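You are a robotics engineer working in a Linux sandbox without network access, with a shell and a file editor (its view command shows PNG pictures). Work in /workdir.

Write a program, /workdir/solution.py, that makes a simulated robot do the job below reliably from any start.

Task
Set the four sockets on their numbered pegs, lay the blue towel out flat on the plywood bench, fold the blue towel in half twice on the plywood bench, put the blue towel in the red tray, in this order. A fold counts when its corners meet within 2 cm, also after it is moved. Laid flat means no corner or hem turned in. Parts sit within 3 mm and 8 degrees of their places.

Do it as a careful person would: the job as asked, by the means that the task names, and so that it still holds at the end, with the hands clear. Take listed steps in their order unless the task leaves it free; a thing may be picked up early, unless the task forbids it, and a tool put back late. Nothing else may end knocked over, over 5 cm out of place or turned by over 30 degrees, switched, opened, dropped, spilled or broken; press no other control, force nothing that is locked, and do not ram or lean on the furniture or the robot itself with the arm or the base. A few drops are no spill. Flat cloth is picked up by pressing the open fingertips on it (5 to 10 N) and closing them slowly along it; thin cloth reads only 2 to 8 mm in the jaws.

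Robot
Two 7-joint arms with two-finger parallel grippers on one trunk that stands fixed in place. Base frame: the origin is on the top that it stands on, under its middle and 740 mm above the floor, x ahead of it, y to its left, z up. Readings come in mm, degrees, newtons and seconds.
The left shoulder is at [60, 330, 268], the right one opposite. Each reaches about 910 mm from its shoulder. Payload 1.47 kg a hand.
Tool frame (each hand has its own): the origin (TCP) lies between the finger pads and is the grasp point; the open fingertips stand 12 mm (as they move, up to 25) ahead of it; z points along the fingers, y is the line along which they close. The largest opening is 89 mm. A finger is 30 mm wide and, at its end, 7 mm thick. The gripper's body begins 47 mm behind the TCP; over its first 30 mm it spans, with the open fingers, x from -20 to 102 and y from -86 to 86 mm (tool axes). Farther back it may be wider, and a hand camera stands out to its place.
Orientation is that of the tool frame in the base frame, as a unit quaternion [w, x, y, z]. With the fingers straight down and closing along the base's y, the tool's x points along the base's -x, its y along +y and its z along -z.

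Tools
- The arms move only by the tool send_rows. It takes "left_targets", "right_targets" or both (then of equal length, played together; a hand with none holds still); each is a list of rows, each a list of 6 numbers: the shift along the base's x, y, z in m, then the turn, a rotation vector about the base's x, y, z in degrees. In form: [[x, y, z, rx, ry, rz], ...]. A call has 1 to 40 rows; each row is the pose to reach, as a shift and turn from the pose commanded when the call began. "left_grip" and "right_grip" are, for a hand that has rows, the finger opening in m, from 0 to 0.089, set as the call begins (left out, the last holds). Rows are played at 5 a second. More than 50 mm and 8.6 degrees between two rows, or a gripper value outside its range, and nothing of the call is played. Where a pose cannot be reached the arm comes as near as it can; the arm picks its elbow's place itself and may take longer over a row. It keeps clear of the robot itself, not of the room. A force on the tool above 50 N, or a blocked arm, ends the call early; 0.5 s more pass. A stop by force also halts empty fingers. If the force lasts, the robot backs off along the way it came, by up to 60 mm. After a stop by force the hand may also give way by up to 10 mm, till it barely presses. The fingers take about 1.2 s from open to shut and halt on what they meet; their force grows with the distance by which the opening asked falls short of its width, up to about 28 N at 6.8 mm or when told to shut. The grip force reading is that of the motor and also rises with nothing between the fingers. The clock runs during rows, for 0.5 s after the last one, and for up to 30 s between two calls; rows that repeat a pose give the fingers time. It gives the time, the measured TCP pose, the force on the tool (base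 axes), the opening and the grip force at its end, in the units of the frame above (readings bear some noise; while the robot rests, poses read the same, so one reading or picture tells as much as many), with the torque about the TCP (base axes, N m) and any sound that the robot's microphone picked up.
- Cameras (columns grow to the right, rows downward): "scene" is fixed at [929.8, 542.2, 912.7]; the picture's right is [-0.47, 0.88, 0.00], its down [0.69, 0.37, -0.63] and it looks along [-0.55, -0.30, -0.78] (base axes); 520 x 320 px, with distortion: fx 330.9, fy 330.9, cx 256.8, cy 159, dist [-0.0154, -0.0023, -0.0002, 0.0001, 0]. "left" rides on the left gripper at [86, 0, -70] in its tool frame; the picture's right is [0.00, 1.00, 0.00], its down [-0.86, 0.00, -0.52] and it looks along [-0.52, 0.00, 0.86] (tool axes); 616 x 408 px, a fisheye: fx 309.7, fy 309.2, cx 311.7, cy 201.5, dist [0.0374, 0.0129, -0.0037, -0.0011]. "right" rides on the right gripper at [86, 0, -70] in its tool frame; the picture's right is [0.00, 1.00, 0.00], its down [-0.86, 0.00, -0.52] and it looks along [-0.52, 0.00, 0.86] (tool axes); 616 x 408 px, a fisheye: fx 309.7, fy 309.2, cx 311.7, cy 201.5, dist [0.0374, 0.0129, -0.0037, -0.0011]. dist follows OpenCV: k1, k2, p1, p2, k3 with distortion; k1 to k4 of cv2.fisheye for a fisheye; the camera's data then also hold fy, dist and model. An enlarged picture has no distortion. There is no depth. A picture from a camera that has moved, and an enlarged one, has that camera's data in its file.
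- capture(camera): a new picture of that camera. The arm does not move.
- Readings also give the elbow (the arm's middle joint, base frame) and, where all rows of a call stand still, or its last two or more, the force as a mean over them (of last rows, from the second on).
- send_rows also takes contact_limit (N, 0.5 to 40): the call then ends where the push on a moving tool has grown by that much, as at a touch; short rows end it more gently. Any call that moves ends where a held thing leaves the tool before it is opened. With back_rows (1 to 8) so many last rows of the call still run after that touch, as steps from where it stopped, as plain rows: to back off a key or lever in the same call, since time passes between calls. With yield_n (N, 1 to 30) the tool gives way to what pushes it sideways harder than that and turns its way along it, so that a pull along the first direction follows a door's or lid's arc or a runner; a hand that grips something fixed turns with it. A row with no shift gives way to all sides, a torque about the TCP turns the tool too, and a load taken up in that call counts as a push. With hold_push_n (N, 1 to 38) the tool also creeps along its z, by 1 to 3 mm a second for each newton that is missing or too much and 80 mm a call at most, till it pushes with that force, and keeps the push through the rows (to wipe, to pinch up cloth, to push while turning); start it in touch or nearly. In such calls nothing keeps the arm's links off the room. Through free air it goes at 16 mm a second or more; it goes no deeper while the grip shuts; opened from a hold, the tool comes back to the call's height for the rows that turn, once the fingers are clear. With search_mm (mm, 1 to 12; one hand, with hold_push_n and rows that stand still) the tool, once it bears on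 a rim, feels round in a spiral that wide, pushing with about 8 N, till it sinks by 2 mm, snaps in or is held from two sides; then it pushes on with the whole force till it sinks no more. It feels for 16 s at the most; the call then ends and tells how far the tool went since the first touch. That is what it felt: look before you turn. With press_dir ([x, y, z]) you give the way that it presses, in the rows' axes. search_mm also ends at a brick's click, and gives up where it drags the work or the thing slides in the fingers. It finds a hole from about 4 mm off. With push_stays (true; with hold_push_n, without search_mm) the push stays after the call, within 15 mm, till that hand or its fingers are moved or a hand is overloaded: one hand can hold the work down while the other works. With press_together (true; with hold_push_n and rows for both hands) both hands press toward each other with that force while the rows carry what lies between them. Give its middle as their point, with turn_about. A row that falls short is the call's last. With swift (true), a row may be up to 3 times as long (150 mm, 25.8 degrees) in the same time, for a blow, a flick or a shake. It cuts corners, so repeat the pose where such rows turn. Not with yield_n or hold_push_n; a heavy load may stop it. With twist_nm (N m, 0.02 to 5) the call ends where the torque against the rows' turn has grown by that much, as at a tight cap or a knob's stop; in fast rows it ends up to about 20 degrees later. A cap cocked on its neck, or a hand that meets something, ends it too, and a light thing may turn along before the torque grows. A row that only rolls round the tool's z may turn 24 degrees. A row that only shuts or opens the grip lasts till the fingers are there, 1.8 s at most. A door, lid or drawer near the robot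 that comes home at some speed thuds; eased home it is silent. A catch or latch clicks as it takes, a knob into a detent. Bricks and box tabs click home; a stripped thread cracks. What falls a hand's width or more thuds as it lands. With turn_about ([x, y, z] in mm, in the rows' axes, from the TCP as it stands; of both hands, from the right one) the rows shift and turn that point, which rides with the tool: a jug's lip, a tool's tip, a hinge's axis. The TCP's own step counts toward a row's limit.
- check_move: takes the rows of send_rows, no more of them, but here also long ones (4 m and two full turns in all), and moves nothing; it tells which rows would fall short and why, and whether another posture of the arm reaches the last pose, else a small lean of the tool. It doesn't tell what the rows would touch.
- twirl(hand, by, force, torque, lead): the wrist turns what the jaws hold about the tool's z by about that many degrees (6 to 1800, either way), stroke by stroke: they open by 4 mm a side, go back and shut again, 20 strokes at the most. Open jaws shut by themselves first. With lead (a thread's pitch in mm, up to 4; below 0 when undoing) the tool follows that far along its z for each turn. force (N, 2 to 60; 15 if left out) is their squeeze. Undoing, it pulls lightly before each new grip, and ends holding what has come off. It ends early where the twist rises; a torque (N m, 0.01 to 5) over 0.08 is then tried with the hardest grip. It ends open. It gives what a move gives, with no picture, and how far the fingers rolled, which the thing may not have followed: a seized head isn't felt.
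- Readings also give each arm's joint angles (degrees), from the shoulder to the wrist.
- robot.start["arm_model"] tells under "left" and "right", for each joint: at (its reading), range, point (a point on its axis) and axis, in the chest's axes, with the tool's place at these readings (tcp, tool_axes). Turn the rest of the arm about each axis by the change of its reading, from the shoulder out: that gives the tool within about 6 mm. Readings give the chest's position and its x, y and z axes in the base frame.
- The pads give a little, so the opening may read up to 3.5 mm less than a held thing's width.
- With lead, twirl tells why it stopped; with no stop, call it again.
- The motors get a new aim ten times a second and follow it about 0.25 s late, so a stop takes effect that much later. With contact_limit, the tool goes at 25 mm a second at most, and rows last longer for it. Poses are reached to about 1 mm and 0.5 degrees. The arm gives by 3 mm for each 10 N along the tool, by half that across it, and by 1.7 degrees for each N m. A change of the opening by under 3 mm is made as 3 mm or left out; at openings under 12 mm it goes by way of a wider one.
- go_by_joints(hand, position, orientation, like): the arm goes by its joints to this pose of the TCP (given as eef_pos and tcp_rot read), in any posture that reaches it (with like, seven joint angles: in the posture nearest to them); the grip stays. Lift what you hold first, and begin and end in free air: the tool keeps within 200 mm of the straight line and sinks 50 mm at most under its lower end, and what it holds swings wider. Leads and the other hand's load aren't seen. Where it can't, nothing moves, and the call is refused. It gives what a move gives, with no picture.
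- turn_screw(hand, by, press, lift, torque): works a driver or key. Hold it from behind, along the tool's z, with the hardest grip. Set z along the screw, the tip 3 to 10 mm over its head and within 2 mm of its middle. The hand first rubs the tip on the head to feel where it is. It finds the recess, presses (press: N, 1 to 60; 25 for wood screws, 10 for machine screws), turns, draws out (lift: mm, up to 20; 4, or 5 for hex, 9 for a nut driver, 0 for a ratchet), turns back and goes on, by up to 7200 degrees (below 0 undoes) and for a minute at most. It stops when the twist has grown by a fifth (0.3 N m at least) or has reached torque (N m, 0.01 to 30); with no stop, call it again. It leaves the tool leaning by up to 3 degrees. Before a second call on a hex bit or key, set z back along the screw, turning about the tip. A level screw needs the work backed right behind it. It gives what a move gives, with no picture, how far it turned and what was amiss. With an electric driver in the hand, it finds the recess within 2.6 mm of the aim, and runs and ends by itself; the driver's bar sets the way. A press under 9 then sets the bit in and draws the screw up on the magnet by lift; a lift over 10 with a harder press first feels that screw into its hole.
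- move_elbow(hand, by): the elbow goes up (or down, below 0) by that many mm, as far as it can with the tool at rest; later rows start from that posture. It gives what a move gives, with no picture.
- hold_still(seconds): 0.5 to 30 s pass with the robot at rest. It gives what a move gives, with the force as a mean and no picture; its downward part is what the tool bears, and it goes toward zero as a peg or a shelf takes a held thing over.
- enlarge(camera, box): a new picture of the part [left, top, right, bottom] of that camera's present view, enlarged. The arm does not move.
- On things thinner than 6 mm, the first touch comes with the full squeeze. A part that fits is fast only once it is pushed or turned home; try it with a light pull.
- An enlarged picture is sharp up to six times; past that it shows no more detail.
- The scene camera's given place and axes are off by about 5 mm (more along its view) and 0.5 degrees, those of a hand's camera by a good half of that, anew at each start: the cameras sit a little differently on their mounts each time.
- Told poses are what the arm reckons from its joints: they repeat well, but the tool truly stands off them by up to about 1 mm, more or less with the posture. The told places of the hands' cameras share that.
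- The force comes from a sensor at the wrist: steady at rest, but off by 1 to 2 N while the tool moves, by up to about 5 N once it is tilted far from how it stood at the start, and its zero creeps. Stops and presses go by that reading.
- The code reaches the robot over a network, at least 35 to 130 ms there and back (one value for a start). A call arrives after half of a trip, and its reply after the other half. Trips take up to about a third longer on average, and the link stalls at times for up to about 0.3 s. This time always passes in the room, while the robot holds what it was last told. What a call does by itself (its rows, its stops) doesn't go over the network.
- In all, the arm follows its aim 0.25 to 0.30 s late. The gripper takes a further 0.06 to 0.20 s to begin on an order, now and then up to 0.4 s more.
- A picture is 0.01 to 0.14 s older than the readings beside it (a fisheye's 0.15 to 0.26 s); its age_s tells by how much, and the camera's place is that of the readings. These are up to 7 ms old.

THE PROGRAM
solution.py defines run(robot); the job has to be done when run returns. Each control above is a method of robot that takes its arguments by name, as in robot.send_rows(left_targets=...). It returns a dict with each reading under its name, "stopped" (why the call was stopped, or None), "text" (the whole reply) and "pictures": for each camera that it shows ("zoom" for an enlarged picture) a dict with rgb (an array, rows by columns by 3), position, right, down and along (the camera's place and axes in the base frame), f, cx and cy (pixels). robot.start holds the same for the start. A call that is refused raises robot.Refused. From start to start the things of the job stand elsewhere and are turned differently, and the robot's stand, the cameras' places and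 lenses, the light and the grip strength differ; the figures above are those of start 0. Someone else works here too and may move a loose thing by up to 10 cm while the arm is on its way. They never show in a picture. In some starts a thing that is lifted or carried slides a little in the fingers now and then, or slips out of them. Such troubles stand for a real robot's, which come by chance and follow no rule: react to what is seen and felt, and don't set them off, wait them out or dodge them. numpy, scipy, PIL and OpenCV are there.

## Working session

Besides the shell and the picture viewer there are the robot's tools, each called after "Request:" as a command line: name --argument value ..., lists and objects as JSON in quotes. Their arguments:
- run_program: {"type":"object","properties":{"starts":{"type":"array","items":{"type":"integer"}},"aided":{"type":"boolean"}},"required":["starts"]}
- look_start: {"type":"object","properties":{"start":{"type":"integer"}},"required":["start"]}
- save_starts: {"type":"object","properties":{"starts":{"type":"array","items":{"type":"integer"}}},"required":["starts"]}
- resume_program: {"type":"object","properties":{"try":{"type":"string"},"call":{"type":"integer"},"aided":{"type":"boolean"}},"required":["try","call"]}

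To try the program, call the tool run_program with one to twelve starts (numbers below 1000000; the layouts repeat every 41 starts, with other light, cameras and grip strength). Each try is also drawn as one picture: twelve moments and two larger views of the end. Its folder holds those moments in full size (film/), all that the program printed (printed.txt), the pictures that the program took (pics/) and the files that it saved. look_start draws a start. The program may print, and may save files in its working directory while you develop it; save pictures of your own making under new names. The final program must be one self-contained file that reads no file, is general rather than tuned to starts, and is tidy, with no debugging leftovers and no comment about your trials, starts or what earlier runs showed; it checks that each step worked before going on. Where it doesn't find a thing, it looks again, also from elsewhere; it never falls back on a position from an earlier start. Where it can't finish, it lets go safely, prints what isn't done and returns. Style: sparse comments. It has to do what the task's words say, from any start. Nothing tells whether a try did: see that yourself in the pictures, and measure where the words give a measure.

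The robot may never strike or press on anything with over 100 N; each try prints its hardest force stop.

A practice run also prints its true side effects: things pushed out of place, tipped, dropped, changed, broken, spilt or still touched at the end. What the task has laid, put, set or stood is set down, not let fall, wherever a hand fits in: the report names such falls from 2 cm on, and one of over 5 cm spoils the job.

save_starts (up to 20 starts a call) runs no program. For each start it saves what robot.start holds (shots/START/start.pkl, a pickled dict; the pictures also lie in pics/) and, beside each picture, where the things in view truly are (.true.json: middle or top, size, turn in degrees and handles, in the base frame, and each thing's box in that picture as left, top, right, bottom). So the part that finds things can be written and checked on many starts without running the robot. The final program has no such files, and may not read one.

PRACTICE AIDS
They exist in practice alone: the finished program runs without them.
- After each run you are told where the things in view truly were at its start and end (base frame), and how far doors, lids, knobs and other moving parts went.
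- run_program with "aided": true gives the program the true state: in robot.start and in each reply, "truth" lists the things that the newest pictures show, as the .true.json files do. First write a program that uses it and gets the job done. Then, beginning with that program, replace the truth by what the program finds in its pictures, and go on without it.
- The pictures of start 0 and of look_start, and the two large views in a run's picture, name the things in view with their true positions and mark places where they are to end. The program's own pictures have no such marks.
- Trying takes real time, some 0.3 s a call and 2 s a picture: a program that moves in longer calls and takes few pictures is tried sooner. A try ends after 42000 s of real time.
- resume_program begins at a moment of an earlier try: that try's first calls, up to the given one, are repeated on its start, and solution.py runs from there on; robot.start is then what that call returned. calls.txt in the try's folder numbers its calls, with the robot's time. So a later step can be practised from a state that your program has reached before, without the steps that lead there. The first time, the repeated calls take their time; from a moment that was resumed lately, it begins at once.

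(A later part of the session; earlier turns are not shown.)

```bash
cd /workdir; cat src/folder.py src/dbg.py src/dbg2.py exp/e21.py looks.py lib.py
```

```text
class TowelFolder:
    def __init__(self, worker):
        self.worker, self.arms, self.eyes, self.bench = worker, worker.arms, worker.eyes, worker.bench
        self.hands = ClothHands(worker)
        self.folds = 0

    def begin(self):
        self.bench.draw(self.worker.survey(VIEWS))
        self.hands.map_room()
        cells = np.argwhere(self.bench.cloth)[:, ::-1]
        self.near = self.bench.grid.xy(cells.mean(0)) if len(cells) else self.hands.centre
        self.axis = toward(90)

    def overhead(self, xy, z):
        arms, options = self.arms, []
        for hand, yaw in itertools.product(HANDS, range(-180, 180, 15)):
            p = pitched(xy - 63 * toward(yaw), z, arms.easy_yaw(hand, xy, yaw), 16)
            cost = arms.strain(hand, p) + 6 * (toward(yaw) @ self.axis) ** 2 + dist(arms.aim[hand][:2], xy) / 400
            options.append((cost, hand, p))
        for cost, hand, p in sorted(options, key=lambda o: o[0])[:10]:
            self.worker.park(other(hand))
            way = [arms.here(hand, z=max(arms.aim[hand][2], TRAVEL)), p]
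            if cost < math.inf and arms.possible({hand: way}):
                arms.move(hand, *way, grip=OPEN)
                self.eye = hand
                return self.eyes.look(hand)
        for hand in HANDS:
            arms.unwind(hand)
        raise Trouble("no view of the towel")

    def look(self):
        pictures, xy = [], self.near
        for _ in range(4):
            pictures.append(self.overhead(xy, 400 - 60 * self.folds))
            sheet = Sheet(self.bench, pictures, self.near)
            self.near, self.axis = sheet.middle, sheet.axis
            if not len(sheet.hidden):
                break
            xy = (sheet.middle + sheet.hidden[len(sheet.hidden) // 2]) / 2
        return sheet

    def laid(self, place, hang):
        self.near, self.axis = place[0] - hang / 2 * place[2], toward(place[1])

    def gather(self, sheet):
        """From a heap to a towel that is doubled along its diagonal."""
        hands = self.hands
        reach = max(dist(t.xy, sheet.middle) for t in sheet.tips)
        hand = hands.take((cost + min(tip.flaw, 20) + (reach - dist(tip.xy, sheet.middle)) / 8, grips)
                          for tip in sheet.tips for cost, grips in hands.corner_options(sheet, tip))

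        def onward(place, _):
            return sum(hands.awkward_pair(place(s * 235, 10), place(-s * 100, 215)) for s in (1, -1)) / 2

        for _ in range(3):
            hands.trail(hand)
            span = hands.hoist(290, 520, (hands.centre, 90, 300))
            if span > 425:
                return self.laid(hands.lay([(260, 0), (104, 250), (-104, 250), (-260, 0)], 250, onward), 250)
            if span > 355:
                return self.lay_out(0)
            self.arms.grip(hand, 30)
            hands.holding.remove(hand)
            hand = other(hand)
        raise Trouble("no two corners were found")

    def lay_out(self, body):
        hands = self.hands

        def onward(place, side):
            return (hands.awkward_pair(place(0, 5), place(0, 270)) + 3 * (side == body)
                    + hands.awkward_pair(place(180, 275), place(-180, 275)) / 6)

        self.laid(hands.lay([(225, -12), (225, 288), (-225, 288), (-225, -12)], 280, onward), 280)

    def best_hem(self, sheet):
        """A long hem that lies on top, best one whose own corners are the sound ones."""
        rated = []
        for hem in sheet.long_hems():
            cost = hem.tip.flaw / 6 + abs(LONG - hem.reach) / 40 + self.hands.awkward_pair(hem.place(45, 12), hem.place(390, 12)) / 4
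            if hem.free < hem.reach - 90:
                cost += 8 - 4 * min(hem.seam(self.eyes.zoom(self.eye, at(hem.end + 55 * hem.along, 0), 70)), 2)
            rated.append((cost, hem))
        return min(rated, key=lambda r: r[0])[1] if rated else None

    def spread(self, sheet, hem):
        """Lays the towel out from near the two ends of a long hem."""
        hands = self.hands
        if hem.free > hem.reach - 90:
            far = hem.spot(min(LONG - 42, hem.free - 22))
        else:
            far = max((hem.place(hem.reach - 24, d) for d in range(0, 22, 3)), key=sheet.depth)
        hands.take(hands.pairings(*[(xy, heading(hem.along), lambda seen, xy=xy: sheet.slide(seen, xy))
                                    for xy in (hem.spot(42), far)]))
        body = np.sign(across(toward(hands.line()[1])) @ hem.inside)
        hands.hoist(310, 440)
        self.lay_out(body)

    def fold(self, sheet):
        """Lifts the towel by the line across its length and lays the two halves down together."""
        hands, corners = self.hands, sheet.corners()
        length, width = ((LONG, SHORT), (SHORT, LONG / 2))[self.folds]
        sides = corners.reshape(2, 2, 2)
        middles = sides.mean(1)
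        spots = []
        for ends, middle, far in zip(sides, middles, middles[::-1]):
            def shift(seen, ends=ends, middle=middle):
                return np.mean([seen.tip_near(xy, 15).xy for xy in ends], 0) - middle

            spots.append((middle + 18 * unit(far - middle), heading(far - middle) + 90, shift))
        hands.take(hands.pairings(*spots))
        hang = length / 2 - 12
        if self.folds:
            hem = -np.sign(toward(hands.line()[1]) @ self.creases[0])

        def onward(place, _):
            if not self.folds:
                return hands.awkward_pair(place(0, 10), place(0, hang - 10))
            stack = place(hem * (width / 2 - 27), hang - 20)
            return hands.awkward(self.tray_hand(), stack)

        shape = [(width / 2, -10), (width / 2, hang), (-width / 2, hang), (-width / 2, -10)]
        hands.hoist(hang + 30, width - 20)
        place = hands.lay(shape, hang, onward)
        self.laid(place, hang)
        self.axis = toward(place[1])
        self.creases = [place[2]] if not self.folds else [place[2], -hem * toward(place[1])]
        self.folds += 1

    def tray_hand(self):
        cells = self.bench.grid.xy(np.argwhere(self.bench.tray)[::20, ::-1])
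        return min(HANDS, key=lambda hand: self.hands.awkward(hand, cells).mean())
import pickle, time
np.set_printoptions(suppress=True, precision=1, linewidth=250)
_n = [0]
_log = open("log.txt", "a")
def log(*a):
    print(*a, file=_log, flush=True)
def keep(name, obj):
    _n[0] += 1
    if isinstance(obj, Picture):
        obj = obj.data
    pickle.dump(obj, open(f"{_n[0]:03d}_{name}.pkl", "wb"))
def truth(A, word):
    return [t for t in A.now.get("truth", []) if word in t["name"]]
def brief(A, hand, tag=""):
    log(tag, hand[0], "t", A.now["t"], A.pos(hand), A.aim[hand][3:].round(), "F", A.force(hand), "w", A.width(hand), A.now[hand+"_grip_force"], "q", A.joints(hand).round().astype(int), "ez", A.now[hand+"_elbow"][2])
def towel_truth(A, tag=""):
    for t in truth(A, "towel"):
        log(tag, "towel", np.array(t["own_corners"]).astype(int).tolist(), t["lies_open"], t["top_z"])
def snap(A, centre=(380, 120, 50), half=330, name="s"):
    if not hasattr(A, "scene0"):
        A.scene0 = Picture(A.robot.start["pictures"]["scene"]) if "scene" in A.robot.start.get("pictures", {}) else Picture(A.robot.capture(camera="scene")["pictures"]["scene"])
    p = A.scene0
    uv = p.project(np.array(centre, float)); r = half * p.f[0] / dist(centre, p.pos)
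    z = A.note(A.robot.enlarge(camera="scene", box=[int(k) for k in (max(0, uv[0]-r), max(0, uv[1]-r), min(p.w, uv[0]+r), min(p.h, uv[1]+r))]))
    towel_truth(A, name)
    return z
def corners(A):
    return np.array(truth(A, "towel")[0]["own_corners"])
def bench_xy(A, u, v):
    b = [t for t in A.robot.start["truth"] if "bench" in t["name"]][0]
    e = toward(b["yaw"])
    return np.array(b["top"][:2]) + u*e + v*across(e)
_take = Eyes.take
def _keep_take(self, hand, box=None):
    P = _take(self, hand, box); A = self.arms
    keep(hand + ("_zoom" if box else ""), dict(P.data, truth=A.now.get("truth"), tcp=A.pos(hand), aim=A.aim[hand].copy(), hand=hand, width=A.width(hand), t=A.now["t"], error=self.error.get(hand), wood=self.wood.get(hand)))
    return P
Eyes.take = _keep_take
def _fmt(v):
    if isinstance(v, Socket): return f"S{v.k}({v.foot.round(1)} tilt {v.tilt:.1f} yaw {v.yaw():.1f})"
    if isinstance(v, Rail): return f"Rail({v.middle.round(1)} {v.yaw:.1f} {v.lift:.1f})"
    if isinstance(v, (Picture,)): return "P"
    if isinstance(v, np.ndarray): return str(v.round(1)) if v.size < 13 else "arr"
    if isinstance(v, (list, tuple)): return "(" + ", ".join(_fmt(x) for x in v[:8]) + ")"
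    if isinstance(v, dict): return "{" + ", ".join(f"{k}: {_fmt(x)}" for k, x in v.items()) + "}"
    if isinstance(v, float): return f"{v:.2f}"
    return str(v)[:110] if isinstance(v, (str, int, bool, np.generic, type(None))) else type(v).__name__
_A = []
def trace(cls, *names, args=True):
    for name in names:
        def wrap_(f, name=name):
            def g(*a, **k):
                t0 = time.process_time()
                r = f(*a, **k)
                log(f"[{_A[0].now['t'] if _A else 0} #{_n[0]} cpu{time.process_time()-t0:.1f}] {name}", _fmt(a[1:]) if args else "", "->", _fmt(r))
                return r
            return g
        f = cls.__dict__[name]
        setattr(cls, name, staticmethod(wrap_(f.__func__)) if isinstance(f, staticmethod) else wrap_(f))
_init = Arms.__init__
def _init2(self, robot):
    _A.append(self); _init(self, robot)
    self.robot = _Spy(robot)
_why = [""]
class _Spy:
    def __init__(self, robot): self._r = robot
    def __getattr__(self, k): return getattr(self._r, k)
    def check_move(self, **k):
        r = self._r.check_move(**k); t = r["text"]; _why[0] = t[t.find("(") + 1:][:70].replace("\n", " "); return r
Arms.__init__ = _init2
_send = Arms.send
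def _send2(self, tracks, grips=None, **o):
    r = _send(self, tracks, grips, **o)
    if r or o or grips:
        for h in tracks: brief(self, h, f"   {'HALT ' + r[:150] if r else ''} {grips or ''} {o or ''}")
    for h in tracks:
        if self.now[h + "_elbow"][2] < 330: log("LOW ELBOW", h, self.now[h + "_elbow"], self.joints(h))
    return r
Arms.send = _send2
_possible = Arms.possible
def _possible2(self, ways):
    r = _possible(self, ways)
    if not r: log("   impossible", {h: _fmt(w[-1]) for h, w in ways.items()}, _why[0])
    return r
Arms.possible = _possible2
trace(SocketSetter, "choose", "held", "look_from", "locate")
trace(Socket, "find"); trace(Rail, "refined", args=False)
def gaps(A, tag=""):
    if not truth(A, "towel"): return
    C = corners(A); log(tag, "T", C.astype(int).tolist(), truth(A, "towel")[0]["lies_open"], truth(A, "towel")[0]["top_z"], "01,23,03,12,02,13:", [round(dist(C[i], C[j])) for i, j in ((0, 1), (2, 3), (0, 3), (1, 2), (0, 2), (1, 3))])
_f0 = _fmt
def _fmt(v):
    if isinstance(v, Tip): return f"Tip({v.xy.round()} a{v.angle:.0f} f{v.flaw:.0f})"
    if isinstance(v, Sheet): return f"Sheet(area {v.area / 1350:.1f} box {dist(*v.box[:2]):.0f}x{dist(*v.box[1:3]):.0f} hid {len(v.hidden)} {' '.join(_fmt(t)[3:] for t in v.tips)})"
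    return _f0(v)
_look = TowelFolder.look
def _look2(self):
    s = _look(self); log(f"[{self.arms.now['t']} #{_n[0]}] LOOK", _fmt(s), "misfit", [round(s.misfit(*d)) for d in ((450, 300), (300, 225), (225, 150))]); gaps(self.arms); return s
TowelFolder.look = _look2
SNAP = [True]
def _snapper(cls, name, z=80):
    f = cls.__dict__[name]
    def g(self, *a, **k):
        r = f(self, *a, **k)
        if SNAP[0]: snap(self.arms, (*self.centre, z), 380)
        return r
    setattr(cls, name, g)
trace(ClothHands, "lay", "take", "hoist", args=False); _snapper(ClothHands, "hoist", 130)
_snapper(ClothHands, "take")
def start_towel(robot):
    W = Worker(robot); B = W.bench; F = TowelFolder(W)
    for h in HANDS: W.arms.withdraw(h, 120)
    sv = W.survey
    def survey(views):
        P = sv(views)
        if B.rail is None:
            b = [t for t in W.arms.now["truth"] if "bench" in t["name"]][0]; e = toward(b["yaw"])
            B.rail = Rail(np.array(b["top"][:2]) - 402 * e - 140 * across(e), b["yaw"] + 90)
            B.sockets = {k: Socket(k, at(B.rail.peg(k), 12)) for k in range(4)}
        return P
    W.survey = survey
    F.begin()
    return F
_f1 = _fmt
def _fmt(v):
    if isinstance(v, Hem): return f"Hem({v.tip.xy.round()} {heading(v.along):.0f} free {v.free:.0f} reach {v.reach:.0f})"
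    return _f1(v)
trace(Hem, "seam", args=False); trace(TowelFolder, "best_hem", args=False); trace(Sheet, "slide", "long_hems", args=False)
def run(robot):
    F = start_towel(robot); A = F.arms; SNAP[0] = False
    for n in range(5):
        try:
            s = F.look()
            if n == 4 or s.misfit(450, 300) < 9: break
            hem = F.best_hem(s)
            F.spread(s, hem) if hem else F.gather(s)
        except Trouble as e:
            log("TROUBLE", e); F.hands.let_go()
import sys,re
from lib import *
# looks.py run... : top-down rectified views at every LOOK
ims=[];lab=[]
for d in sys.argv[2:]:
    for n in re.findall(r'#(\d+)\] LOOK',open(d+'/log.txt').read()):
        P=dev(glob.glob(f'{d}/{int(n):03d}_*.pkl')[0]); t=[t for t in P.data['truth'] or [] if 'towel' in t['name']]
        m=np.argwhere(clothy(P)[:240]&(P.light[:240,:,2]>70))[:,::-1]
        c=np.mean(t[0]['own_corners'],0)[:2]/2+np.array(t[0]['middle'][:2])/2 if t else P.on_plane(np.median(m,0),0)[:2]
        G=Grid(c,310,1.25); im=bgr(P.sample(G.points(2),P.rgb))
        for k,q in enumerate(t[0]['own_corners'] if t else []):
            u=G.cells(q).round().astype(int); cv2.circle(im,tuple(u.tolist()),3,(0,255,255),1)
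        im=np.ascontiguousarray(im[::-1])
        for k,q in enumerate(t[0]['own_corners'] if t else []):
            u=G.cells(q).round().astype(int); cv2.putText(im,str(k),(int(u[0])+6,int(im.shape[0]-u[1])),0,0.6,(0,255,255),1)
        ims.append(im); lab.append(d.split('_start')[1]+' #'+n)
cols=int(sys.argv[1]); mont(ims,'tmp/m.png',cols,min(400,1600//cols),lab)
import sys,pickle,json,glob,os,time
for _f in os.environ.get('MODS','base arms edges eyes things bench sockets cloth towel folder').split():
    if os.path.exists(f'/workdir/src/{_f}.py'): exec(compile(open(f'/workdir/src/{_f}.py').read(),f'/workdir/src/{_f}.py','exec'))
from tools import *
np.set_printoptions(suppress=True,precision=2,linewidth=220)
def load(f):
    d=pickle.load(open(f,'rb')); return Picture(d)
def survey(folder,n=6):
    Ps=[load(f) for f in sorted(glob.glob(folder+'/*.pkl'))[:n]]
    E=Eyes(None)
    for h in HANDS: E.learn(h,[P for P in Ps if P.data['hand']==h])
    T={}
    for P in Ps:
        for t in P.data['truth'] or []: T[t['name']+('t' if 'top' in t else '')]=t
    return E,[E.develop(P.data['hand'],P) for P in Ps],T
def dev(f):
    P=load(f); E=Eyes(None); h=P.data['hand']; E.error[h]=P.data['error']; E.wood[h]=P.data['wood']; return E.develop(h,P)
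NAMES=[n+' millimetre socket' for n in ('thirteen','seventeen','nineteen','twenty-four')]
def true_pegs(T):
    b=T['plywood bencht']; e=toward(b['yaw']); return np.array([np.array(b['top'][:2])-402*e+(-140+(k-1.5)*52)*across(e) for k in range(4)])
```

```bash
cd /workdir; cat src/edges.py src/eyes.py src/bench.py
```

```text
def edge_hits(picture, image, points, along, inward, span, signed=True):
    """Searches across each model edge for the steepest step in image (rising toward the inside if signed).

    Gives the pixel found, the edge's normal in the picture and the step's height."""
    uv = picture.project(points)
    tangent = picture.project(points + 0.1 * along) - uv
    tangent /= np.maximum(np.linalg.norm(tangent, axis=1, keepdims=True), 1e-9)
    normal = tangent[:, ::-1] * [-1, 1]
    normal *= np.where(((picture.project(points + 0.1 * inward) - uv) * normal).sum(1) < 0, -1, 1)[:, None]
    scale = picture.f[0] / np.linalg.norm(points - picture.pos, axis=1).mean()
    steps = np.arange(-int(span * scale) - 3, int(span * scale) + 4)
    profile = 0
    for side in (-2, -1, 0, 1, 2):
        spots = (uv[:, None] + steps[None, :, None] * normal[:, None] + side * tangent[:, None]).astype(np.float32)
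        profile = profile + cv2.remap(image, spots[..., 0], spots[..., 1], cv2.INTER_LINEAR) / 5
    slope = ndimage.gaussian_filter1d(profile, 1.0, axis=1, order=1, mode="nearest")
    if not signed:
        slope = np.abs(slope)
    best = 1 + np.argmax(slope[:, 1:-1] * (1 - 0.3 * (steps[1:-1] / steps[-1]) ** 2), axis=1)
    a, b, c = (slope[np.arange(len(uv)), best + i] for i in (-1, 0, 1))
    offset = steps[best] + np.clip((a - c) / np.minimum(2 * (a - 2 * b + c), -1e-6), -0.5, 0.5)
    return uv + offset[:, None] * normal, normal, np.maximum(b, 0) * picture.shows(points, steps[-1])


def outline(corners, count, trim=0.15, sides=None):
    """Points on the sides of a level polygon that runs counter-clockwise, with each side's direction."""
    corners = np.asarray(corners, float)
    points, along = [], []
    for i in range(len(corners)) if sides is None else sides:
        a, b = corners[i], corners[(i + 1) % len(corners)]
        points += [a + t * (b - a) for t in np.linspace(trim, 1 - trim, count)]
        along += [unit(b - a)] * count
    along = np.array(along)
    return np.array(points), along, np.cross(UP, along)


def square(centre, side, z):
    return [at(np.asarray(centre) + side / 2 * np.array(d), z) for d in ((1, -1), (1, 1), (-1, 1), (-1, -1))]
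CAMERA_AT = np.array([86.3, 0.0, -69.1])
CAMERA_AXES = np.array([[0.0, 1.0, 0.0], [-0.8559, 0.0, -0.5172], [-0.5172, 0.0, 0.8559]])
# Outline of an open finger as the hand's camera sees it: from, to, inward (tool axes).
FINGER_EDGES = (((-11.2, 44.4, 11.3), (9.7, 44.4, 11.3), (0, 0, -1)),
                ((-14.2, 44.4, 8.3), (-14.2, 44.4, -18.7), (1, 0, 0)),
                ((16.4, 47.5, 9.8), (16.4, 49.5, 9.8), (0, 0, -1)),
                ((16.4, 50.9, 7.8), (16.4, 50.9, -0.2), (0, -1, 0)))


def tint(rgb):
    """Red and blue against green, on a log scale, so that shade drops out."""
    logs = np.log(np.asarray(rgb, np.float32) + 6)
    return logs[..., ::2] - logs[..., 1:2]


def wood_colour(pictures):
    """The commonest yellowish colour of the top that the robot stands on."""
    spots = Grid((150, 0), (130, 260), 6).points()
    pixels = np.concatenate([p.sample(spots, cv2.blur(p.rgb, (3, 3)))[p.shows(spots)] for p in pictures])
    pixels = pixels[(pixels.max(1) > 50) & (tint(pixels)[:, 1] < -0.2)]
    tints = tint(pixels)
    middle = np.median(tints, 0)
    for radius in (0.15, 0.1, 0.08):
        near = np.linalg.norm(tints - middle, axis=1) < radius
        middle = np.median(tints[near], 0)
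    return np.median(pixels[near], 0)


def mount_error(pictures):
    """How the camera sits on its mount, from the outline of the open fingers."""
    view = pictures[0].placed(CAMERA_AT, CAMERA_AXES)
    image = -60 * np.log(np.mean([p.rgb.max(2) for p in pictures], 0).astype(np.float32) + 10)
    points, along, inward = [], [], []
    for mirror, (a, b, into) in itertools.product(np.array([[1.0, 1, 1], [1, -1, 1]]), FINGER_EDGES):
        points += list(np.linspace(a, b, 7) * mirror)
        along += [unit(np.subtract(b, a)) * mirror] * 7
        inward += [into * mirror] * 7
    points, along, inward = map(np.array, (points, along, inward))
    error = np.zeros(4)
    for span in (8, 6, 3, 1.5, 1):
        found, normal, step = edge_hits(view.nudged(error), image, points, along, inward, span)

        def misfit(e):
            return ((view.nudged(e).project(points) - found) * normal).sum(1) * (step > 2)

        error = optimize.least_squares(misfit, error, loss="cauchy", f_scale=max(span / 3, 0.4)).x
    return error


class Eyes:
    """Pictures from the hands, with the mount corrected and the colours taken relative to the plywood."""

    def __init__(self, arms):
        self.arms = arms
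        self.error, self.wood, self.lens = {}, {}, {}

    def take(self, hand, box=None):
        if self.arms.moving:
            self.arms.wait(0.5)
        robot = self.arms.robot
        reply = robot.capture(camera=hand) if box is None else robot.enlarge(camera=hand, box=box)
        return Picture(self.arms.note(reply)["pictures"][hand if box is None else "zoom"])

    def learn(self, hand, pictures):
        self.error[hand] = mount_error(pictures)
        self.wood[hand] = wood_colour(pictures)
        self.lens[hand] = pictures[0]

    def develop(self, hand, picture):
        picture = picture.nudged(self.error[hand])
        smooth = cv2.GaussianBlur(picture.rgb.astype(np.float32), (0, 0), 0.7)
        picture.light = picture.rgb * (100 / self.wood[hand]).astype(np.float32)
        picture.tint = tint(smooth) - tint(self.wood[hand])
        return picture

    def look(self, hand):
        return self.develop(hand, self.take(hand))

    def zoom(self, hand, point, half):
        rot = self.arms.rot(hand)
        view = self.lens[hand].placed(self.arms.pos(hand) + rot.apply(CAMERA_AT), rot.apply(CAMERA_AXES))
        reach = min(max(52, half * view.f[0] / dist(point, view.pos)), 200)
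        u, v = np.clip(view.nudged(self.error[hand]).project(point), reach, [view.w - reach, view.h - reach])
        return self.develop(hand, self.take(hand, [int(k) for k in (u - reach, v - reach, u + reach, v + reach)]))
def fingertip(opening):
    return 25 - 13 * (opening / OPEN) ** 2.6


def hand_points(opening):
    """The hand's outside, in tool axes."""
    steps = ((0, 0), (7, 0), (7, 9), (13, 19), (13, 32), (23, 42), (38, 58))
    fingers = [(x, side * (opening / 2 + out), fingertip(opening) - back)
               for x in np.linspace(-15, 15, 5) for out, back in steps for side in (1, -1)]
    blocks = (((-20, 20), (-45, -15, 15, 45), (-47,)), ((-38, 38), (-45, -15, 15, 45), (-70, -100, -150, -210)),
              ((-72,), (-25, 0, 25), (-85, -105, -125)), ((55, 75, 102), (-18, 0, 18), (-52, -85)))
    return np.array(fingers + [p for block in blocks for p in itertools.product(*block)], float)


class Bench:
    """What is known to stand on the bench, as seen from above."""

    def __init__(self):
        self.grid = Grid((350, 0), (750, 1000), 5)
        self.rail, self.sockets = None, {}

    def votes(self, pictures, kind, z):
        """In how many pictures each cell at height z is of that kind."""
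        points, total = self.grid.points(z), 0
        for picture in pictures:
            steep = np.linalg.norm(points[..., :2] - picture.pos[:2], axis=2) < 1.9 * (picture.pos[2] - z)
            total = total + steep * picture.sample(points, kind(picture).astype(np.float32))
        return total

    def draw(self, pictures):
        wood = self.votes(pictures, woody, 0) > 0.6
        self.wood = ndimage.binary_opening(wood, np.ones((3, 3)))
        labels = ndimage.label(self.wood)[0]
        self.wood = (np.bincount(labels.ravel()) > 400)[labels] & self.wood
        box = cv2.boxPoints(cv2.minAreaRect(cv2.findNonZero(self.wood.astype(np.uint8))))
        self.top = cv2.fillConvexPoly(np.zeros(wood.shape, np.uint8), box.round().astype(np.int32), 1) > 0
        self.corners = self.grid.xy(box)
        self.wall = self.backboard(pictures)
        self.cloth = self.largest((self.votes(pictures, clothy, 10) > 0.6) & ~wood)
        self.tray = self.largest((self.votes(pictures, lambda p: dyed(p, 0), 15) > 0.6) & ~wood)
        self.relief = ndimage.grey_dilation(np.maximum(130.0 * self.wall, 30.0 * self.tray), 3)

    def backboard(self, pictures):
        """All that lies beyond the side on which blue paint stands."""
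        def blue(side):
            line = np.linspace(at(side[0], 50), at(side[1], 50), 60)[None]
            seen = np.concatenate([p.sample(line, p.tint)[p.shows(line)] @ [-1, 1] > 0.7 for p in pictures])
            return (seen.sum() + 1) / (len(seen) + 2)

        a, b = max(zip(self.corners, np.roll(self.corners, -1, 0)), key=blue)
        return (self.grid.points()[..., :2] - a) @ unit(a + b - 2 * self.corners.mean(0)) > -10

    def largest(self, mask):
        """The largest broad patch that lies within the plywood's outline."""
        labels = ndimage.label(ndimage.binary_opening(mask & self.top, np.ones((5, 5))))[0]
        return ndimage.binary_fill_holes(labels == 1 + np.argmax(np.bincount(labels.ravel(), minlength=2)[1:]))

    def lookup(self, raster, xy):
        cells = np.clip(np.rint(self.grid.cells(xy)).astype(int), 0, np.array(raster.shape[::-1]) - 1)
        return raster[cells[..., 1], cells[..., 0]]

    def height(self, xy, without=None, margin=2.0, cloth=55.0):
        top = np.maximum(self.lookup(self.relief, xy), RAIL_TOP * (self.rail.gap(xy) < margin))
        top = np.maximum(top, cloth * self.lookup(self.cloth, xy))
        discs = [(self.rail.peg(k), 7, PEG_TOP) for k in range(4)] + [(np.zeros(2), 50, 125)]
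        for k, socket in self.sockets.items():
            if k != without:
                z = socket.middle[2] + (LENGTH / 2 if socket.tilt < 30 else socket.radius)
                discs += [(socket.middle[:2] + d * socket.axis[:2], socket.radius + 0.5, z) for d in (-14, 0, 14)]
        centres, radii, heights = (np.array(v) for v in zip(*discs))
        inside = ((xy[..., None, :] - centres) ** 2).sum(-1) < (radii + margin) ** 2
        return np.maximum(top, (inside * heights).max(-1))

    def candidates(self, pictures, k):
        """Where the k-th socket may be, likeliest first."""
        spots = []
        ring = 38 * np.array([toward(a) for a in range(0, 360, 20)])
        for picture in pictures:
            for xy, area, _ in marks(picture, k, 10):
                if (dist(xy, self.rail.tag(k)) > 16 and self.lookup(self.wood, xy + ring).mean() > 0.25
                        and not self.lookup(self.tray, xy)):
                    weight = min(area, 150) * (0.1 if self.lookup(self.cloth, xy) else 1)
                    spots.append((xy - 0.6 * RADII[k] * unit(picture.pos[:2] - xy), weight))
        found = []
        while spots:
            support = [sum(w for b, w in spots if dist(a, b) < 20) for a, _ in spots]
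            middle = spots[int(np.argmax(support))][0]
            near = [spot for spot in spots if dist(spot[0], middle) < 20]
            found.append(np.average([xy for xy, _ in near], 0, [w for _, w in near]))
            spots = [spot for spot in spots if dist(spot[0], middle) > 35]
        return found

    def clearing(self, k, near):
        """Open places on the bench, roomy and close ones first."""
        cells = self.grid.points()[::6, ::6, :2].reshape(-1, 2)
        filled = ndimage.binary_closing(self.wood, np.ones((11, 11)))
        room = self.lookup(ndimage.distance_transform_edt(filled) * self.grid.step, cells)
        room = np.minimum(room, self.rail.gap(cells))
        for j, socket in self.sockets.items():
            if j != k:
                room = np.minimum(room, np.linalg.norm(cells - socket.middle[:2], axis=1) - 20)
        worth = 5 * np.minimum(room, 80) - np.linalg.norm(cells - near, axis=1) - 5 * np.maximum(130 - cells[:, 0], 0)
        places = []
        for i in np.argsort(-worth):
            if room[i] > 45 and len(places) < 6 and all(dist(cells[i], p) > 70 for p in places):
                places.append(cells[i])
        return places
```

```bash
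cd /workdir; cat src/sockets.py; ls runs | tail -12; cat tools.py
```

```text
TRAVEL = 170.0
GRIP_Z = 36.0
PITCHES = (0, -12, -24, -34, 14)
# Where a hand stands (x, y, z, yaw) to see the bench; the right hand's is the mirror image.
VIEWS = ((330, 520, 400, -90), (480, 220, 360, 0), (330, 260, 400, 90))
MORE_VIEWS = ((420, 200, 260, -70), (300, 150, 230, 0), (520, 330, 300, 50), (240, 570, 260, 90))


class Worker:
    def __init__(self, robot):
        self.arms = Arms(robot)
        self.eyes = Eyes(self.arms)
        self.bench = Bench()
        self.done = []

    def side(self, hand):
        return 1 if hand == "left" else -1

    def go(self, hand, goal, grip=None):
        self.arms.withdraw(hand, 110)
        self.arms.move(hand, *self.arms.way(hand, goal, TRAVEL), grip=grip)

    def rest(self, hand):
        return pose((200, 620 * self.side(hand)), 300, 60 * self.side(hand))

    def park(self, hand):
        arms = self.arms
        if dist(arms.aim[hand], self.rest(hand)) > 5:
            try:
                self.go(hand, self.rest(hand))
            except Trouble:
                arms.unwind(hand)
                self.go(hand, self.rest(hand))

    def survey(self, views):
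        arms, shots = self.arms, {h: [] for h in HANDS}
        for x, y, z, yaw in views:
            ways = {}
            for hand in HANDS:
                xy = (x, y * self.side(hand))
                goal = pose(xy, z, yaw * self.side(hand), 12 * arms.outward(hand, xy))
                ways[hand] = [arms.here(hand, z=max(arms.aim[hand][2], 230)), goal]
            arms.attempt(ways, grips={h: OPEN for h in HANDS})
            for hand in HANDS:
                shots[hand].append(self.eyes.take(hand))
        for hand in HANDS:
            if hand not in self.eyes.error:
                self.eyes.learn(hand, shots[hand])
        return [self.eyes.develop(hand, shot) for hand in HANDS for shot in shots[hand]]


class SocketSetter:
    def __init__(self, worker):
        self.worker, self.arms, self.eyes, self.bench = worker, worker.arms, worker.eyes, worker.bench
        self.seated = set()
        self.busy = None
        self.spoilt, self.blind, self.missing = [], [], []

    def set_all(self):
        bench = self.bench
        pictures = self.worker.survey(VIEWS)
        bench.rail = Rail.spot(pictures)
        if bench.rail is None:
            pictures += self.worker.survey(MORE_VIEWS)
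            bench.rail = Rail.spot(pictures)
        if bench.rail is None:
            raise Trouble("the pegs were not found")
        bench.draw(pictures)
        self.pictures = pictures
        for k in range(4):
            for xy in bench.candidates(pictures, k)[:1]:
                bench.sockets[k] = Socket(k, at(xy, 0))
        self.measure_rail()
        order = sorted(range(4), key=lambda k: -dist(bench.sockets[k].foot[:2], bench.rail.middle) if k in bench.sockets else 0)
        for k in 12 * order:
            if k not in self.seated and self.missing.count(k) < 2:
                try:
                    self.step(k)
                except Trouble:
                    if self.busy:
                        self.arms.unwind(self.busy)
                    self.busy = None
        if len(self.seated) < 4:
            raise Trouble("not on its peg: socket " + ", ".join(str(SIZES[k]) for k in range(4) if k not in self.seated))

    def step(self, k):
        """Finds the socket and brings it one move nearer to its peg."""
        socket = self.locate(k)
        if socket is None:
            self.missing.append(k)
            return
        self.bench.sockets[k] = socket
        if self.sits(socket):
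            self.seated.add(k)
            return
        lying = socket.tilt > 45
        for moves in (self.standing_up, self.rolling_out) if lying else (self.onto_peg, self.passing_on):
            plan = self.choose(socket, moves(socket))
            if plan:
                self.transfer(socket, *plan, to_peg=moves == self.onto_peg)
                return
        raise Trouble("no way to take the socket")

    def sits(self, socket):
        return (dist(socket.foot[:2], self.bench.rail.peg(socket.k)) < 3.5 and socket.tilt < 5
                and abs(socket.foot[2] - RAIL_TOP) < 2.5)

    def use(self, hand):
        self.worker.park(other(hand))
        self.busy = hand

    def switching(self, hand):
        return 0.8 if self.busy == other(hand) else 0.0

    def look_from(self, xy, z, then=None, opening=OPEN):
        """Brings a hand over xy, best one that also reaches the next place."""
        arms, options = self.arms, []
        for hand in HANDS:
            onward = 0 if then is None else min(
                [9.0] + [arms.strain(hand, pitched(then, 48, arms.azimuth(hand, then), p)) for p in PITCHES])
            own = []
            for turn, pitch, back in itertools.product(range(-120, 121, 30), PITCHES[:4], (0, 40)):
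                yaw = arms.azimuth(hand, xy) + turn
                p = pitched(xy + back * toward(yaw), z, yaw, pitch)
                cost = min(arms.strain(hand, pitched(xy, GRIP_Z, yaw, pitch)), 20) + arms.strain(hand, p) / 4
                if cost < math.inf:
                    cost += onward + self.switching(hand) + self.crowding(p, opening) + back / 20
                    cost += 4 * self.bench.lookup(self.bench.cloth, xy + np.outer([20, 30, 40], toward(yaw))).mean()
                    cost += 8 * sum(dist(xy, old) < 30 and abs(wrap(yaw - was)) < 50 for old, was in self.blind)
                    own.append((cost + abs(yaw - arms.aim[hand][3]) / 400, hand, p))
            options += sorted(own, key=lambda o: o[0])[:6]
        for cost, hand, p in sorted(options, key=lambda o: o[0]):
            if cost < math.inf:
                self.use(hand)
                way = arms.way(hand, p, self.hop(hand, p))
                if arms.possible({hand: way}) and not arms.attempt({hand: way}, grips={hand: opening}):
                    return hand
        if options:
            raise Trouble("no way to the socket")
        return None

    def measure_rail(self):
        bench = self.bench
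        for k in (1.5, 0.5, 2.5):
            hand = self.look_from(bench.rail.peg(k), 190)
            if hand:
                picture = self.eyes.zoom(hand, at(bench.rail.middle, RAIL_TOP), 115)
                guess = Rail.spot([picture]) or bench.rail
                rail, matched = guess.refined(picture, range(4), (5, 3, 1.5, 0.8), (9, 9, 5, 1))
                if matched >= 4:
                    bench.rail = rail
                    return

    def locate(self, k):
        bench = self.bench
        last = bench.sockets[k].middle[:2] if k in bench.sockets else None

        def places():
            if last is not None:
                yield last
                hand = self.look_from(last, 280)
                if hand:
                    yield from bench.candidates([self.eyes.look(hand)], k)[:2]
            for views in (VIEWS[1:], MORE_VIEWS):
                self.busy = None
                yield from bench.candidates(self.worker.survey(views), k)[:3]

        for xy in places():
            for _ in range(3):
                hand = self.look_from(xy, 115, bench.rail.peg(k), 2 * RADII[k] + 14)
                if not hand:
                    break
                picture = self.eyes.zoom(hand, at(xy, 15), 48)
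                socket = Socket.find(picture, k, xy)
                if socket is None:
                    self.blind.append((xy, self.arms.aim[hand][3]))
                    if picture.sample(Grid(xy, 14, 2).points(), woody(picture).astype(np.float32)).mean() > 0.8:
                        break
                elif dist(socket.middle[:2], xy) < 22:
                    return socket
                else:
                    xy = socket.middle[:2]
        return None

    def crowding(self, p, opening, without=None):
        """A cost for coming near things; without bound where the hand would touch them."""
        points = p[:3] + tool_rot(p).apply(hand_points(opening))
        if (points[:, 2] - self.bench.height(points[:, :2], without, cloth=0)).min() < 1.5:
            return math.inf
        snug = (points[:, 2] < self.bench.height(points[:, :2], without, 9) + 8).mean()
        on_cloth = (points[:, 2] < 55 * self.bench.lookup(self.bench.cloth, points)).any()
        return 15 * snug + 3 * on_cloth + 6 * sum(dist(p, old) < 20 for old in self.spoilt)

    def yaws(self, hand, xy, yaw, period):
        easy = self.arms.easy_yaw(hand, xy, yaw, period)
        return [easy + n * period for n in range(-int(150 / period + 0.5), int(150 / period + 0.5) + 1)]

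    def onto_peg(self, socket):
        rail = self.bench.rail
        peg = rail.peg(socket.k)
        for hand, pitch in itertools.product(HANDS, PITCHES):
            z = GRIP_Z + abs(pitch) / 12
            for yaw in self.yaws(hand, socket.foot, socket.yaw(), 15):
                ends = self.yaws(hand, peg, yaw + rail.yaw - socket.yaw(), 90)
                yield (hand, pitched(socket.foot, socket.foot[2] + z, yaw, pitch), 2 * socket.radius, 14,
                       [pitched(peg, RAIL_TOP + z, end, pitch) for end in ends])

    def passing_on(self, socket):
        """To a place that the other hand reaches as well."""
        places = self.bench.clearing(socket.k, np.array([300.0, 0.0]))
        for hand, pitch in itertools.product(HANDS, PITCHES + (-40, 28)):
            z = GRIP_Z + abs(pitch) / 12
            for yaw, spare in itertools.product(self.yaws(hand, socket.foot, 0, 15), (14, 6)):
                yield (hand, pitched(socket.foot, socket.foot[2] + z, yaw, pitch), 2 * socket.radius, spare,
                       [pitched(xy, z, self.arms.azimuth(hand, xy), pitch) for xy in places[:3]])

    def standing_up(self, socket):
        """Taken aslant by its sides and swung through a quarter turn."""
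        floor = max(0, socket.middle[2] - socket.radius)
        for hand, (turn, pitch, after) in itertools.product(HANDS, ((0, -30, 60), (180, 60, -30))):
            afar = self.arms.shoulder[hand][:2] + 470 * self.arms.outward(hand, socket.middle)
            places = self.bench.clearing(socket.k, socket.middle[:2])[:3] + self.bench.clearing(socket.k, afar)[:4]
            z = floor + 3 + 24 * math.cos(math.radians(pitch)) + 15 * abs(math.sin(math.radians(pitch)))
            yaw = self.arms.easy_yaw(hand, socket.middle, heading(socket.axis) + turn)
            grasp = pitched(socket.foot + 33 * socket.axis, z, yaw, pitch)
            ends = [pitched(xy + math.copysign(z - socket.middle[2], turn - 1) * toward(end), 33, end, after)
                    for xy in places for end in self.yaws(hand, xy, 0, 45)]
            yield hand, grasp, 2 * socket.radius, 14, ends

    def rolling_out(self, socket):
        """Taken from above by its sides or its ends and laid where it can be stood up."""
        places = self.bench.clearing(socket.k, socket.middle[:2] + [40, 0])
        floor = max(0, socket.middle[2] - socket.radius)
        for hand, turn, pitch in itertools.product(HANDS, (0, 90, 180, 270), (0, -15)):
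            yaw = self.arms.easy_yaw(hand, socket.middle, heading(socket.axis) + turn)
            for shift, spare in itertools.product((0, -7, 7, -13, 13) + (() if turn % 180 else (-21, 21)), (12, 6)):
                xy = socket.middle[:2] + (shift - 24 * math.sin(math.radians(pitch))) * toward(yaw)
                z = 27.5 + abs(pitch) / 5
                ends = [pitched(p, z, self.arms.easy_yaw(hand, p, self.arms.azimuth(hand, p) + turn + a), pitch)
                        for p in places[:4] if dist(p, xy) > 30 for a in (-60, 0, 60)]
                yield hand, pitched(xy, floor + z, yaw, pitch), LENGTH if turn % 180 else 2 * socket.radius, spare, ends

    def carry_way(self, socket, hand, grasp, end, width, over):
        """From the grasp to just over the end, no higher than it takes to clear what stands between."""
        arms, rot = self.arms, tool_rot(grasp)
        skin = [socket.foot + d * socket.axis + socket.rot.apply(at(socket.radius * toward(a), 0))
                for a in range(0, 360, 30) for d in (0, LENGTH / 2, LENGTH)]
        points = np.r_[hand_points(width), rot.inv().apply(skin - grasp[:3])]
        level = arms.way(hand, end, 999, grasp)[:-1]
        path = level[:1]
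        for a, b in zip(level, level[1:]):
            legs = math.ceil(max(dist(a[:2], b[:2]) / 30, (abs(b[3] - a[3]) + dist(a[4:], b[4:])) / 8.3, 1))
            path += list(np.linspace(a, b, 3 * legs + 1)[1:])
        heights = []
        for p in path:
            spots, margin = tool_rot(p).apply(points), min(8, 2 + min(dist(p[:2], q[:2]) for q in (grasp, end)) / 3)
            heights.append(10 + (self.bench.height(p[:2] + spots[:, :2], socket.k, margin) - spots[:, 2]).max())
        heights = ndimage.maximum_filter1d(heights, 7)[::3]
        heights[0], heights[-1] = max(heights[0], grasp[2] + 8), max(heights[-1], end[2] + over)
        heights = np.minimum(np.maximum.accumulate(heights), np.maximum.accumulate(heights[::-1])[::-1])
        return [raised(p, z - p[2]) for p, z in zip(path[::3], heights)] + [raised(end, over)]

    def choose(self, socket, moves):
        arms, options, known = self.arms, [], {}

        def cost(hand, p, opening):
            key = (hand, opening, *np.round(p, 1))
            if key not in known:
                known[key] = arms.strain(hand, p)
                if known[key] < math.inf:
                    known[key] += self.crowding(p, opening, socket.k)
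            return known[key]

        for hand, grasp, width, spare, ends in moves:
            first = cost(hand, grasp, width + spare) + self.switching(hand) + abs(grasp[3] - arms.aim[hand][3]) / 400
            first += 6 / spare + dist(grasp[:2], socket.middle[:2]) / 20
            for end in ends if first < math.inf else ():
                total = first + cost(hand, end, width + 8) + abs(end[3] - grasp[3]) / 300 + dist(end[:2], grasp[:2]) / 400
                if total < math.inf:
                    options.append((total, hand, grasp, width, spare, end))
        refused = set()
        for _, hand, grasp, width, spare, end in sorted(options, key=lambda o: o[0]):
            keys = (hand, *np.round(grasp)), (hand, *np.round(end))
            if len(refused) > 24:
                break
            if refused.isdisjoint(keys):
                self.use(hand)
                way = arms.way(hand, grasp, self.hop(hand, grasp)) + [raised(grasp, z) for z in (6, 12, 20)]
                if not arms.possible({hand: way}):
                    refused.add(keys[0])
                elif not arms.possible({hand: way + self.carry_way(socket, hand, grasp, end, width, 20) + [end]}):
                    refused.add(keys[1])
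                else:
                    return hand, grasp, width, spare, end
        return None

    def hop(self, hand, goal):
        return 115 if dist(self.arms.aim[hand][:2], goal[:2]) < 60 else TRAVEL

    def transfer(self, socket, hand, grasp, width, spare, end, to_peg):
        arms, k = self.arms, socket.k
        peg = self.bench.rail.peg(k)
        self.spoilt.append(grasp)
        arms.move(hand, *arms.way(hand, raised(grasp, 30), self.hop(hand, grasp)), grip=width + spare)
        if not arms.attempt({hand: [grasp]}, contact_limit=8) or arms.pos(hand)[2] < grasp[2] + 3:
            arms.grip(hand, 0)
        if abs(arms.width(hand) - width) < 3:
            grasp = arms.aim[hand]
            try:
                arms.follow({hand: self.carry_way(socket, hand, grasp, end, width, 40 if to_peg else 8)}, speed=150)
                if to_peg:
                    self.insert(self.moved(socket, grasp, arms.aim[hand]), hand)
                else:
                    self.set_down(hand, end)
            except Trouble:
                if arms.width(hand) > width - 4:
                    self.put_back(self.moved(socket, grasp, arms.aim[hand]), hand, grasp, width)
            socket = self.moved(socket, grasp, arms.aim[hand])
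            self.bench.sockets[k] = socket if arms.width(hand) > width - 4 else Socket(k, at(socket.middle, 0))
        arms.grip(hand, max(arms.width(hand), width) + 8)
        arms.withdraw(hand, 115)
        if to_peg and dist(socket.foot[:2], peg) < 8:
            picture = self.eyes.zoom(hand, at(peg, 30), 40)
            seen, mark = Socket(k, at(peg, RAIL_TOP)).fitted(picture, (2.5, 1.2, 0.6), (3, 3, 2), (2, 2, 0.01))
            if mark > 0.55 and self.sits(seen):
                self.bench.sockets[k] = seen
                self.seated.add(k)

    def moved(self, socket, old, new):
        return socket.carried(tool_rot(new) * tool_rot(old).inv(), old[:3], new[:3])

    def set_down(self, hand, end):
        self.arms.attempt({hand: [raised(end, -4)]}, contact_limit=3)

    def put_back(self, socket, hand, place, width):
        arms = self.arms
        if dist(arms.aim[hand][:2], place[:2]) > 5:
            arms.attempt({hand: self.carry_way(socket, hand, arms.aim[hand], place, width, 8)}, speed=150)
        self.set_down(hand, arms.here(hand, z=place[2]))

    def held(self, socket, hand, picture):
        """Its pose in the fingers, where it may have slid or tipped."""
        rot, tcp = self.arms.rot(hand), self.arms.pos(hand)
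        jaws = rot.apply([0, 1, 0])
        socket = Socket(socket.k, socket.foot - ((socket.foot - tcp) @ jaws) * jaws, socket.rot)
        best, mark = socket.refined(picture, (1.5, 0.8, 0.5), (0.8, 0.8, 0.5), (0.7, 0.7, 0.01))
        patches = [m[2] for m in marks(picture, socket.k, socket.foot[2] + 10) if dist(m[0], socket.foot[:2]) < 30]
        for tip, drop in itertools.product((0, -7, 7, -15, 15, -25, 25), (0, 6, 12)) if patches else ():
            if mark > 0.8:
                break
            guess = socket.carried(Rotation.from_rotvec(tip * jaws, degrees=True), socket.middle, socket.middle - drop * UP)
            guess = guess.band_match(picture, max(patches, key=len))[0]
            guess, score = guess.refined(picture, (3, 1.5, 0.8, 0.5), (4, 4, 4), (5, 5, 0.01))
            if score > mark + 0.03:
                best, mark = guess, score
        return best if mark > 0.5 else socket

    def insert(self, socket, hand):
        arms, bench, k = self.arms, self.bench, socket.k
        over = arms.aim[hand]
        for _ in range(2):
            picture = self.eyes.zoom(hand, (socket.middle + at(bench.rail.peg(k), RAIL_TOP)) / 2, 55)
            socket = self.held(socket, hand, picture)
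            bare = [j for j in range(4) if j not in self.seated]
            rail, matched = bench.rail.refined(picture, bare, (2.5, 1.2, 0.6), (3, 3, 0.4, 0.7))
            if matched:
                bench.rail = rail
            upright = Rotation.align_vectors([UP], [socket.axis])[0]
            spin = wrap(bench.rail.yaw - heading((upright * socket.rot).apply([1, 0, 0])), 90)
            turn = Rotation.from_euler("z", spin, degrees=True) * upright
            now = arms.aim[hand]
            home = at(bench.rail.peg(k), RAIL_TOP + bench.rail.lift) + turn.apply(now[:3] - socket.foot)
            home = pose_of(home, turn * tool_rot(now), now[3])
            arms.move(hand, raised(home, 36), raised(home, 18), speed=80)
            arms.attempt({hand: [raised(home, -4)]}, contact_limit=12)
            if arms.pos(hand)[2] > home[2] + 2 and arms.width(hand) > 15:
                arms.send({hand: [arms.aim[hand]] * 3}, hold_push_n=14, search_mm=4, press_dir=[0, 0, -1])
            if arms.pos(hand)[2] < home[2] + 2.5 or arms.width(hand) < 15:
                return
            arms.move(hand, arms.here(hand, z=over[2]), over, speed=80)
            socket = self.moved(socket, now, over)
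        raise Trouble("the socket does not go on")
029_start3
029_start38
029_start6
029_start7
030_start17
031_start17
032_start17
033_start17
034_start17
035_start0
036_start0
037_start0
import cv2, numpy as np, glob, pickle, sys, os
def mont(ims, out, cols=3, size=None, labels=None):
    ims=[cv2.imread(i) if isinstance(i,str) else i for i in ims]
    ims=[cv2.cvtColor(i,cv2.COLOR_GRAY2BGR) if i.ndim==2 else i for i in ims]
    if size: ims=[cv2.resize(i,None,fx=size/max(i.shape[:2]),fy=size/max(i.shape[:2]),interpolation=cv2.INTER_AREA if size<max(i.shape[:2]) else cv2.INTER_CUBIC) for i in ims]
    H=max(i.shape[0] for i in ims); W=max(i.shape[1] for i in ims)
    rows=(len(ims)+cols-1)//cols
    M=np.zeros((rows*H,cols*W,3),np.uint8)
    for k,i in enumerate(ims):
        i=np.ascontiguousarray(i).copy()
        if labels: cv2.putText(i,str(labels[k]),(3,14),0,0.45,(0,255,255),1)
        M[k//cols*H:k//cols*H+i.shape[0],k%cols*W:k%cols*W+i.shape[1]]=i
    cv2.imwrite(out,M)
def bgr(rgb): return np.ascontiguousarray(rgb[...,::-1])
if __name__=='__main__':
    out,cols,size=sys.argv[1],int(sys.argv[2]),int(sys.argv[3])
    mont(sys.argv[4:],out,cols,size,[os.path.basename(f)[:-4] for f in sys.argv[4:]])
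```

```bash
cd /workdir; sed -i "s/c=np.mean(t\[0\]\['own_corners'\],0)\[:2\]\/2+np.array(t\[0\]\['middle'\]\[:2\])\/2 if t/c=np.mean(t[0]['own_corners'],0)[:2] if t/" looks.py; python3 looks.py 4 runs/035_start0 runs/036_start0 runs/037_start0; grep -E "LOOK| T " runs/037_start0/log.txt | cut -c1-220; head -60 src/things.py | grep -n "def " ; grep -n -A12 "^def clothy\|^def woody\|^def dyed" src/things.py
```

```text
[169.2 #7] LOOK Sheet(area 27.0 box 248x214 hid 0 ([500.  68.] a122 f17) ([566. 200.] a84 f8) ([425. 234.] a116 f13) ([287.  65.] a100 f6)) misfit [192, 108, 66]
 T [[408, 83, 1], [549, 162, 1], [514, 208, 23], [303, 75, 1]] 0.28 53.0 01,23,03,12,02,13: [162, 250, 105, 62, 165, 261]
[247.7 #12] LOOK Sheet(area 44.2 box 418x242 hid 0 ([ 402. -182.] a121 f18) ([598.  86.] a84 f15) ([497. 182.] a91 f3) ([233.  -6.] a89 f3) ([ 331. -207.] a127 f13)) misfit [113, 79, 117]
 T [[227, -2, 2], [603, 109, 1], [588, 103, 13], [359, -176, 19]] 0.47 33.0 01,23,03,12,02,13: [392, 361, 219, 20, 376, 376]
[278.9 #16] LOOK Sheet(area 44.5 box 419x244 hid 0 ([ 332. -207.] a130 f14) ([ 399. -193.] a103 f10) ([596.  92.] a86 f13) ([487. 181.] a94 f3) ([233.  -4.] a91 f2)) misfit [112, 79, 117]
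 T [[227, -2, 2], [601, 112, 1], [586, 106, 12], [359, -176, 19]] 0.47 33.0 01,23,03,12,02,13: [391, 362, 219, 20, 375, 377]
[324.7 #21] LOOK Sheet(area 40.0 box 451x140 hid 0 ([474. 234.] a104 f7) ([370. 319.] a99 f5) ([130.  43.] a122 f20) ([185. -82.] a119 f13)) misfit [112, 84, 117]
 T [[134, -28, 2], [462, 230, 1], [476, 234, 7], [201, -76, 25]] 0.42 40.0 01,23,03,12,02,13: [417, 415, 86, 16, 431, 403]
[376.5 #25] LOOK Sheet(area 58.3 box 425x281 hid 0 ([605. 118.] a116 f14) ([512. 204.] a97 f4) ([192.  44.] a91 f2) ([ 320. -197.] a103 f13)) misfit [112, 75, 119]
 T [[185, 46, 3], [571, 120, 1], [609, 120, 2], [332, -199, 12]] 0.61 35.0 01,23,03,12,02,13: [393, 423, 286, 38, 430, 399]
12:def dyed(picture, k):
19:def woody(picture):
23:def clothy(picture):
28:def marks(picture, k, z):
42:def align(picture, edges, start, slack, spans):
56:        def misfit(s):
60:        def loss(z):
12:def dyed(picture, k):
13-    a, b = picture.tint[..., 0], picture.tint[..., 1]
14-    hue = ((a > 0.38) & (b > -0.4), (b < -0.42) & (abs(a) < 0.3),
15-           (a < -0.33) & (b < 0.16), (b + 0.5 * a > 0.45) & (a < -0.25))[k]
16-    return hue & (picture.light.max(2) > 22)
17-
18-
19:def woody(picture):
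20-    return (np.linalg.norm(picture.tint, axis=2) < 0.16) & (picture.light[..., 1] > 25)
21-
22-
23:def clothy(picture):
24-    a, b = picture.tint[..., 0], picture.tint[..., 1]
25-    return (b - a > 0.72) & (a < -0.2) & (b + 0.5 * a < 0.5) & (picture.light[..., 2] > 40)
26-
27-
28-def marks(picture, k, z):
29-    """Small patches of the k-th colour: where each lies at height z, its area, and its pixels."""
30-    count, labels = cv2.connectedComponents(cv2.dilate(dyed(picture, k).astype(np.uint8), np.ones((3, 3))))
31-    labels *= dyed(picture, k)
32-    found = []
33-    for label, box in enumerate(ndimage.find_objects(labels), 1):
34-        pixels = np.argwhere(labels[box] == label)[:, ::-1] + [box[1].start, box[0].start]
35-        place = picture.on_plane(pixels.mean(0), z)
```

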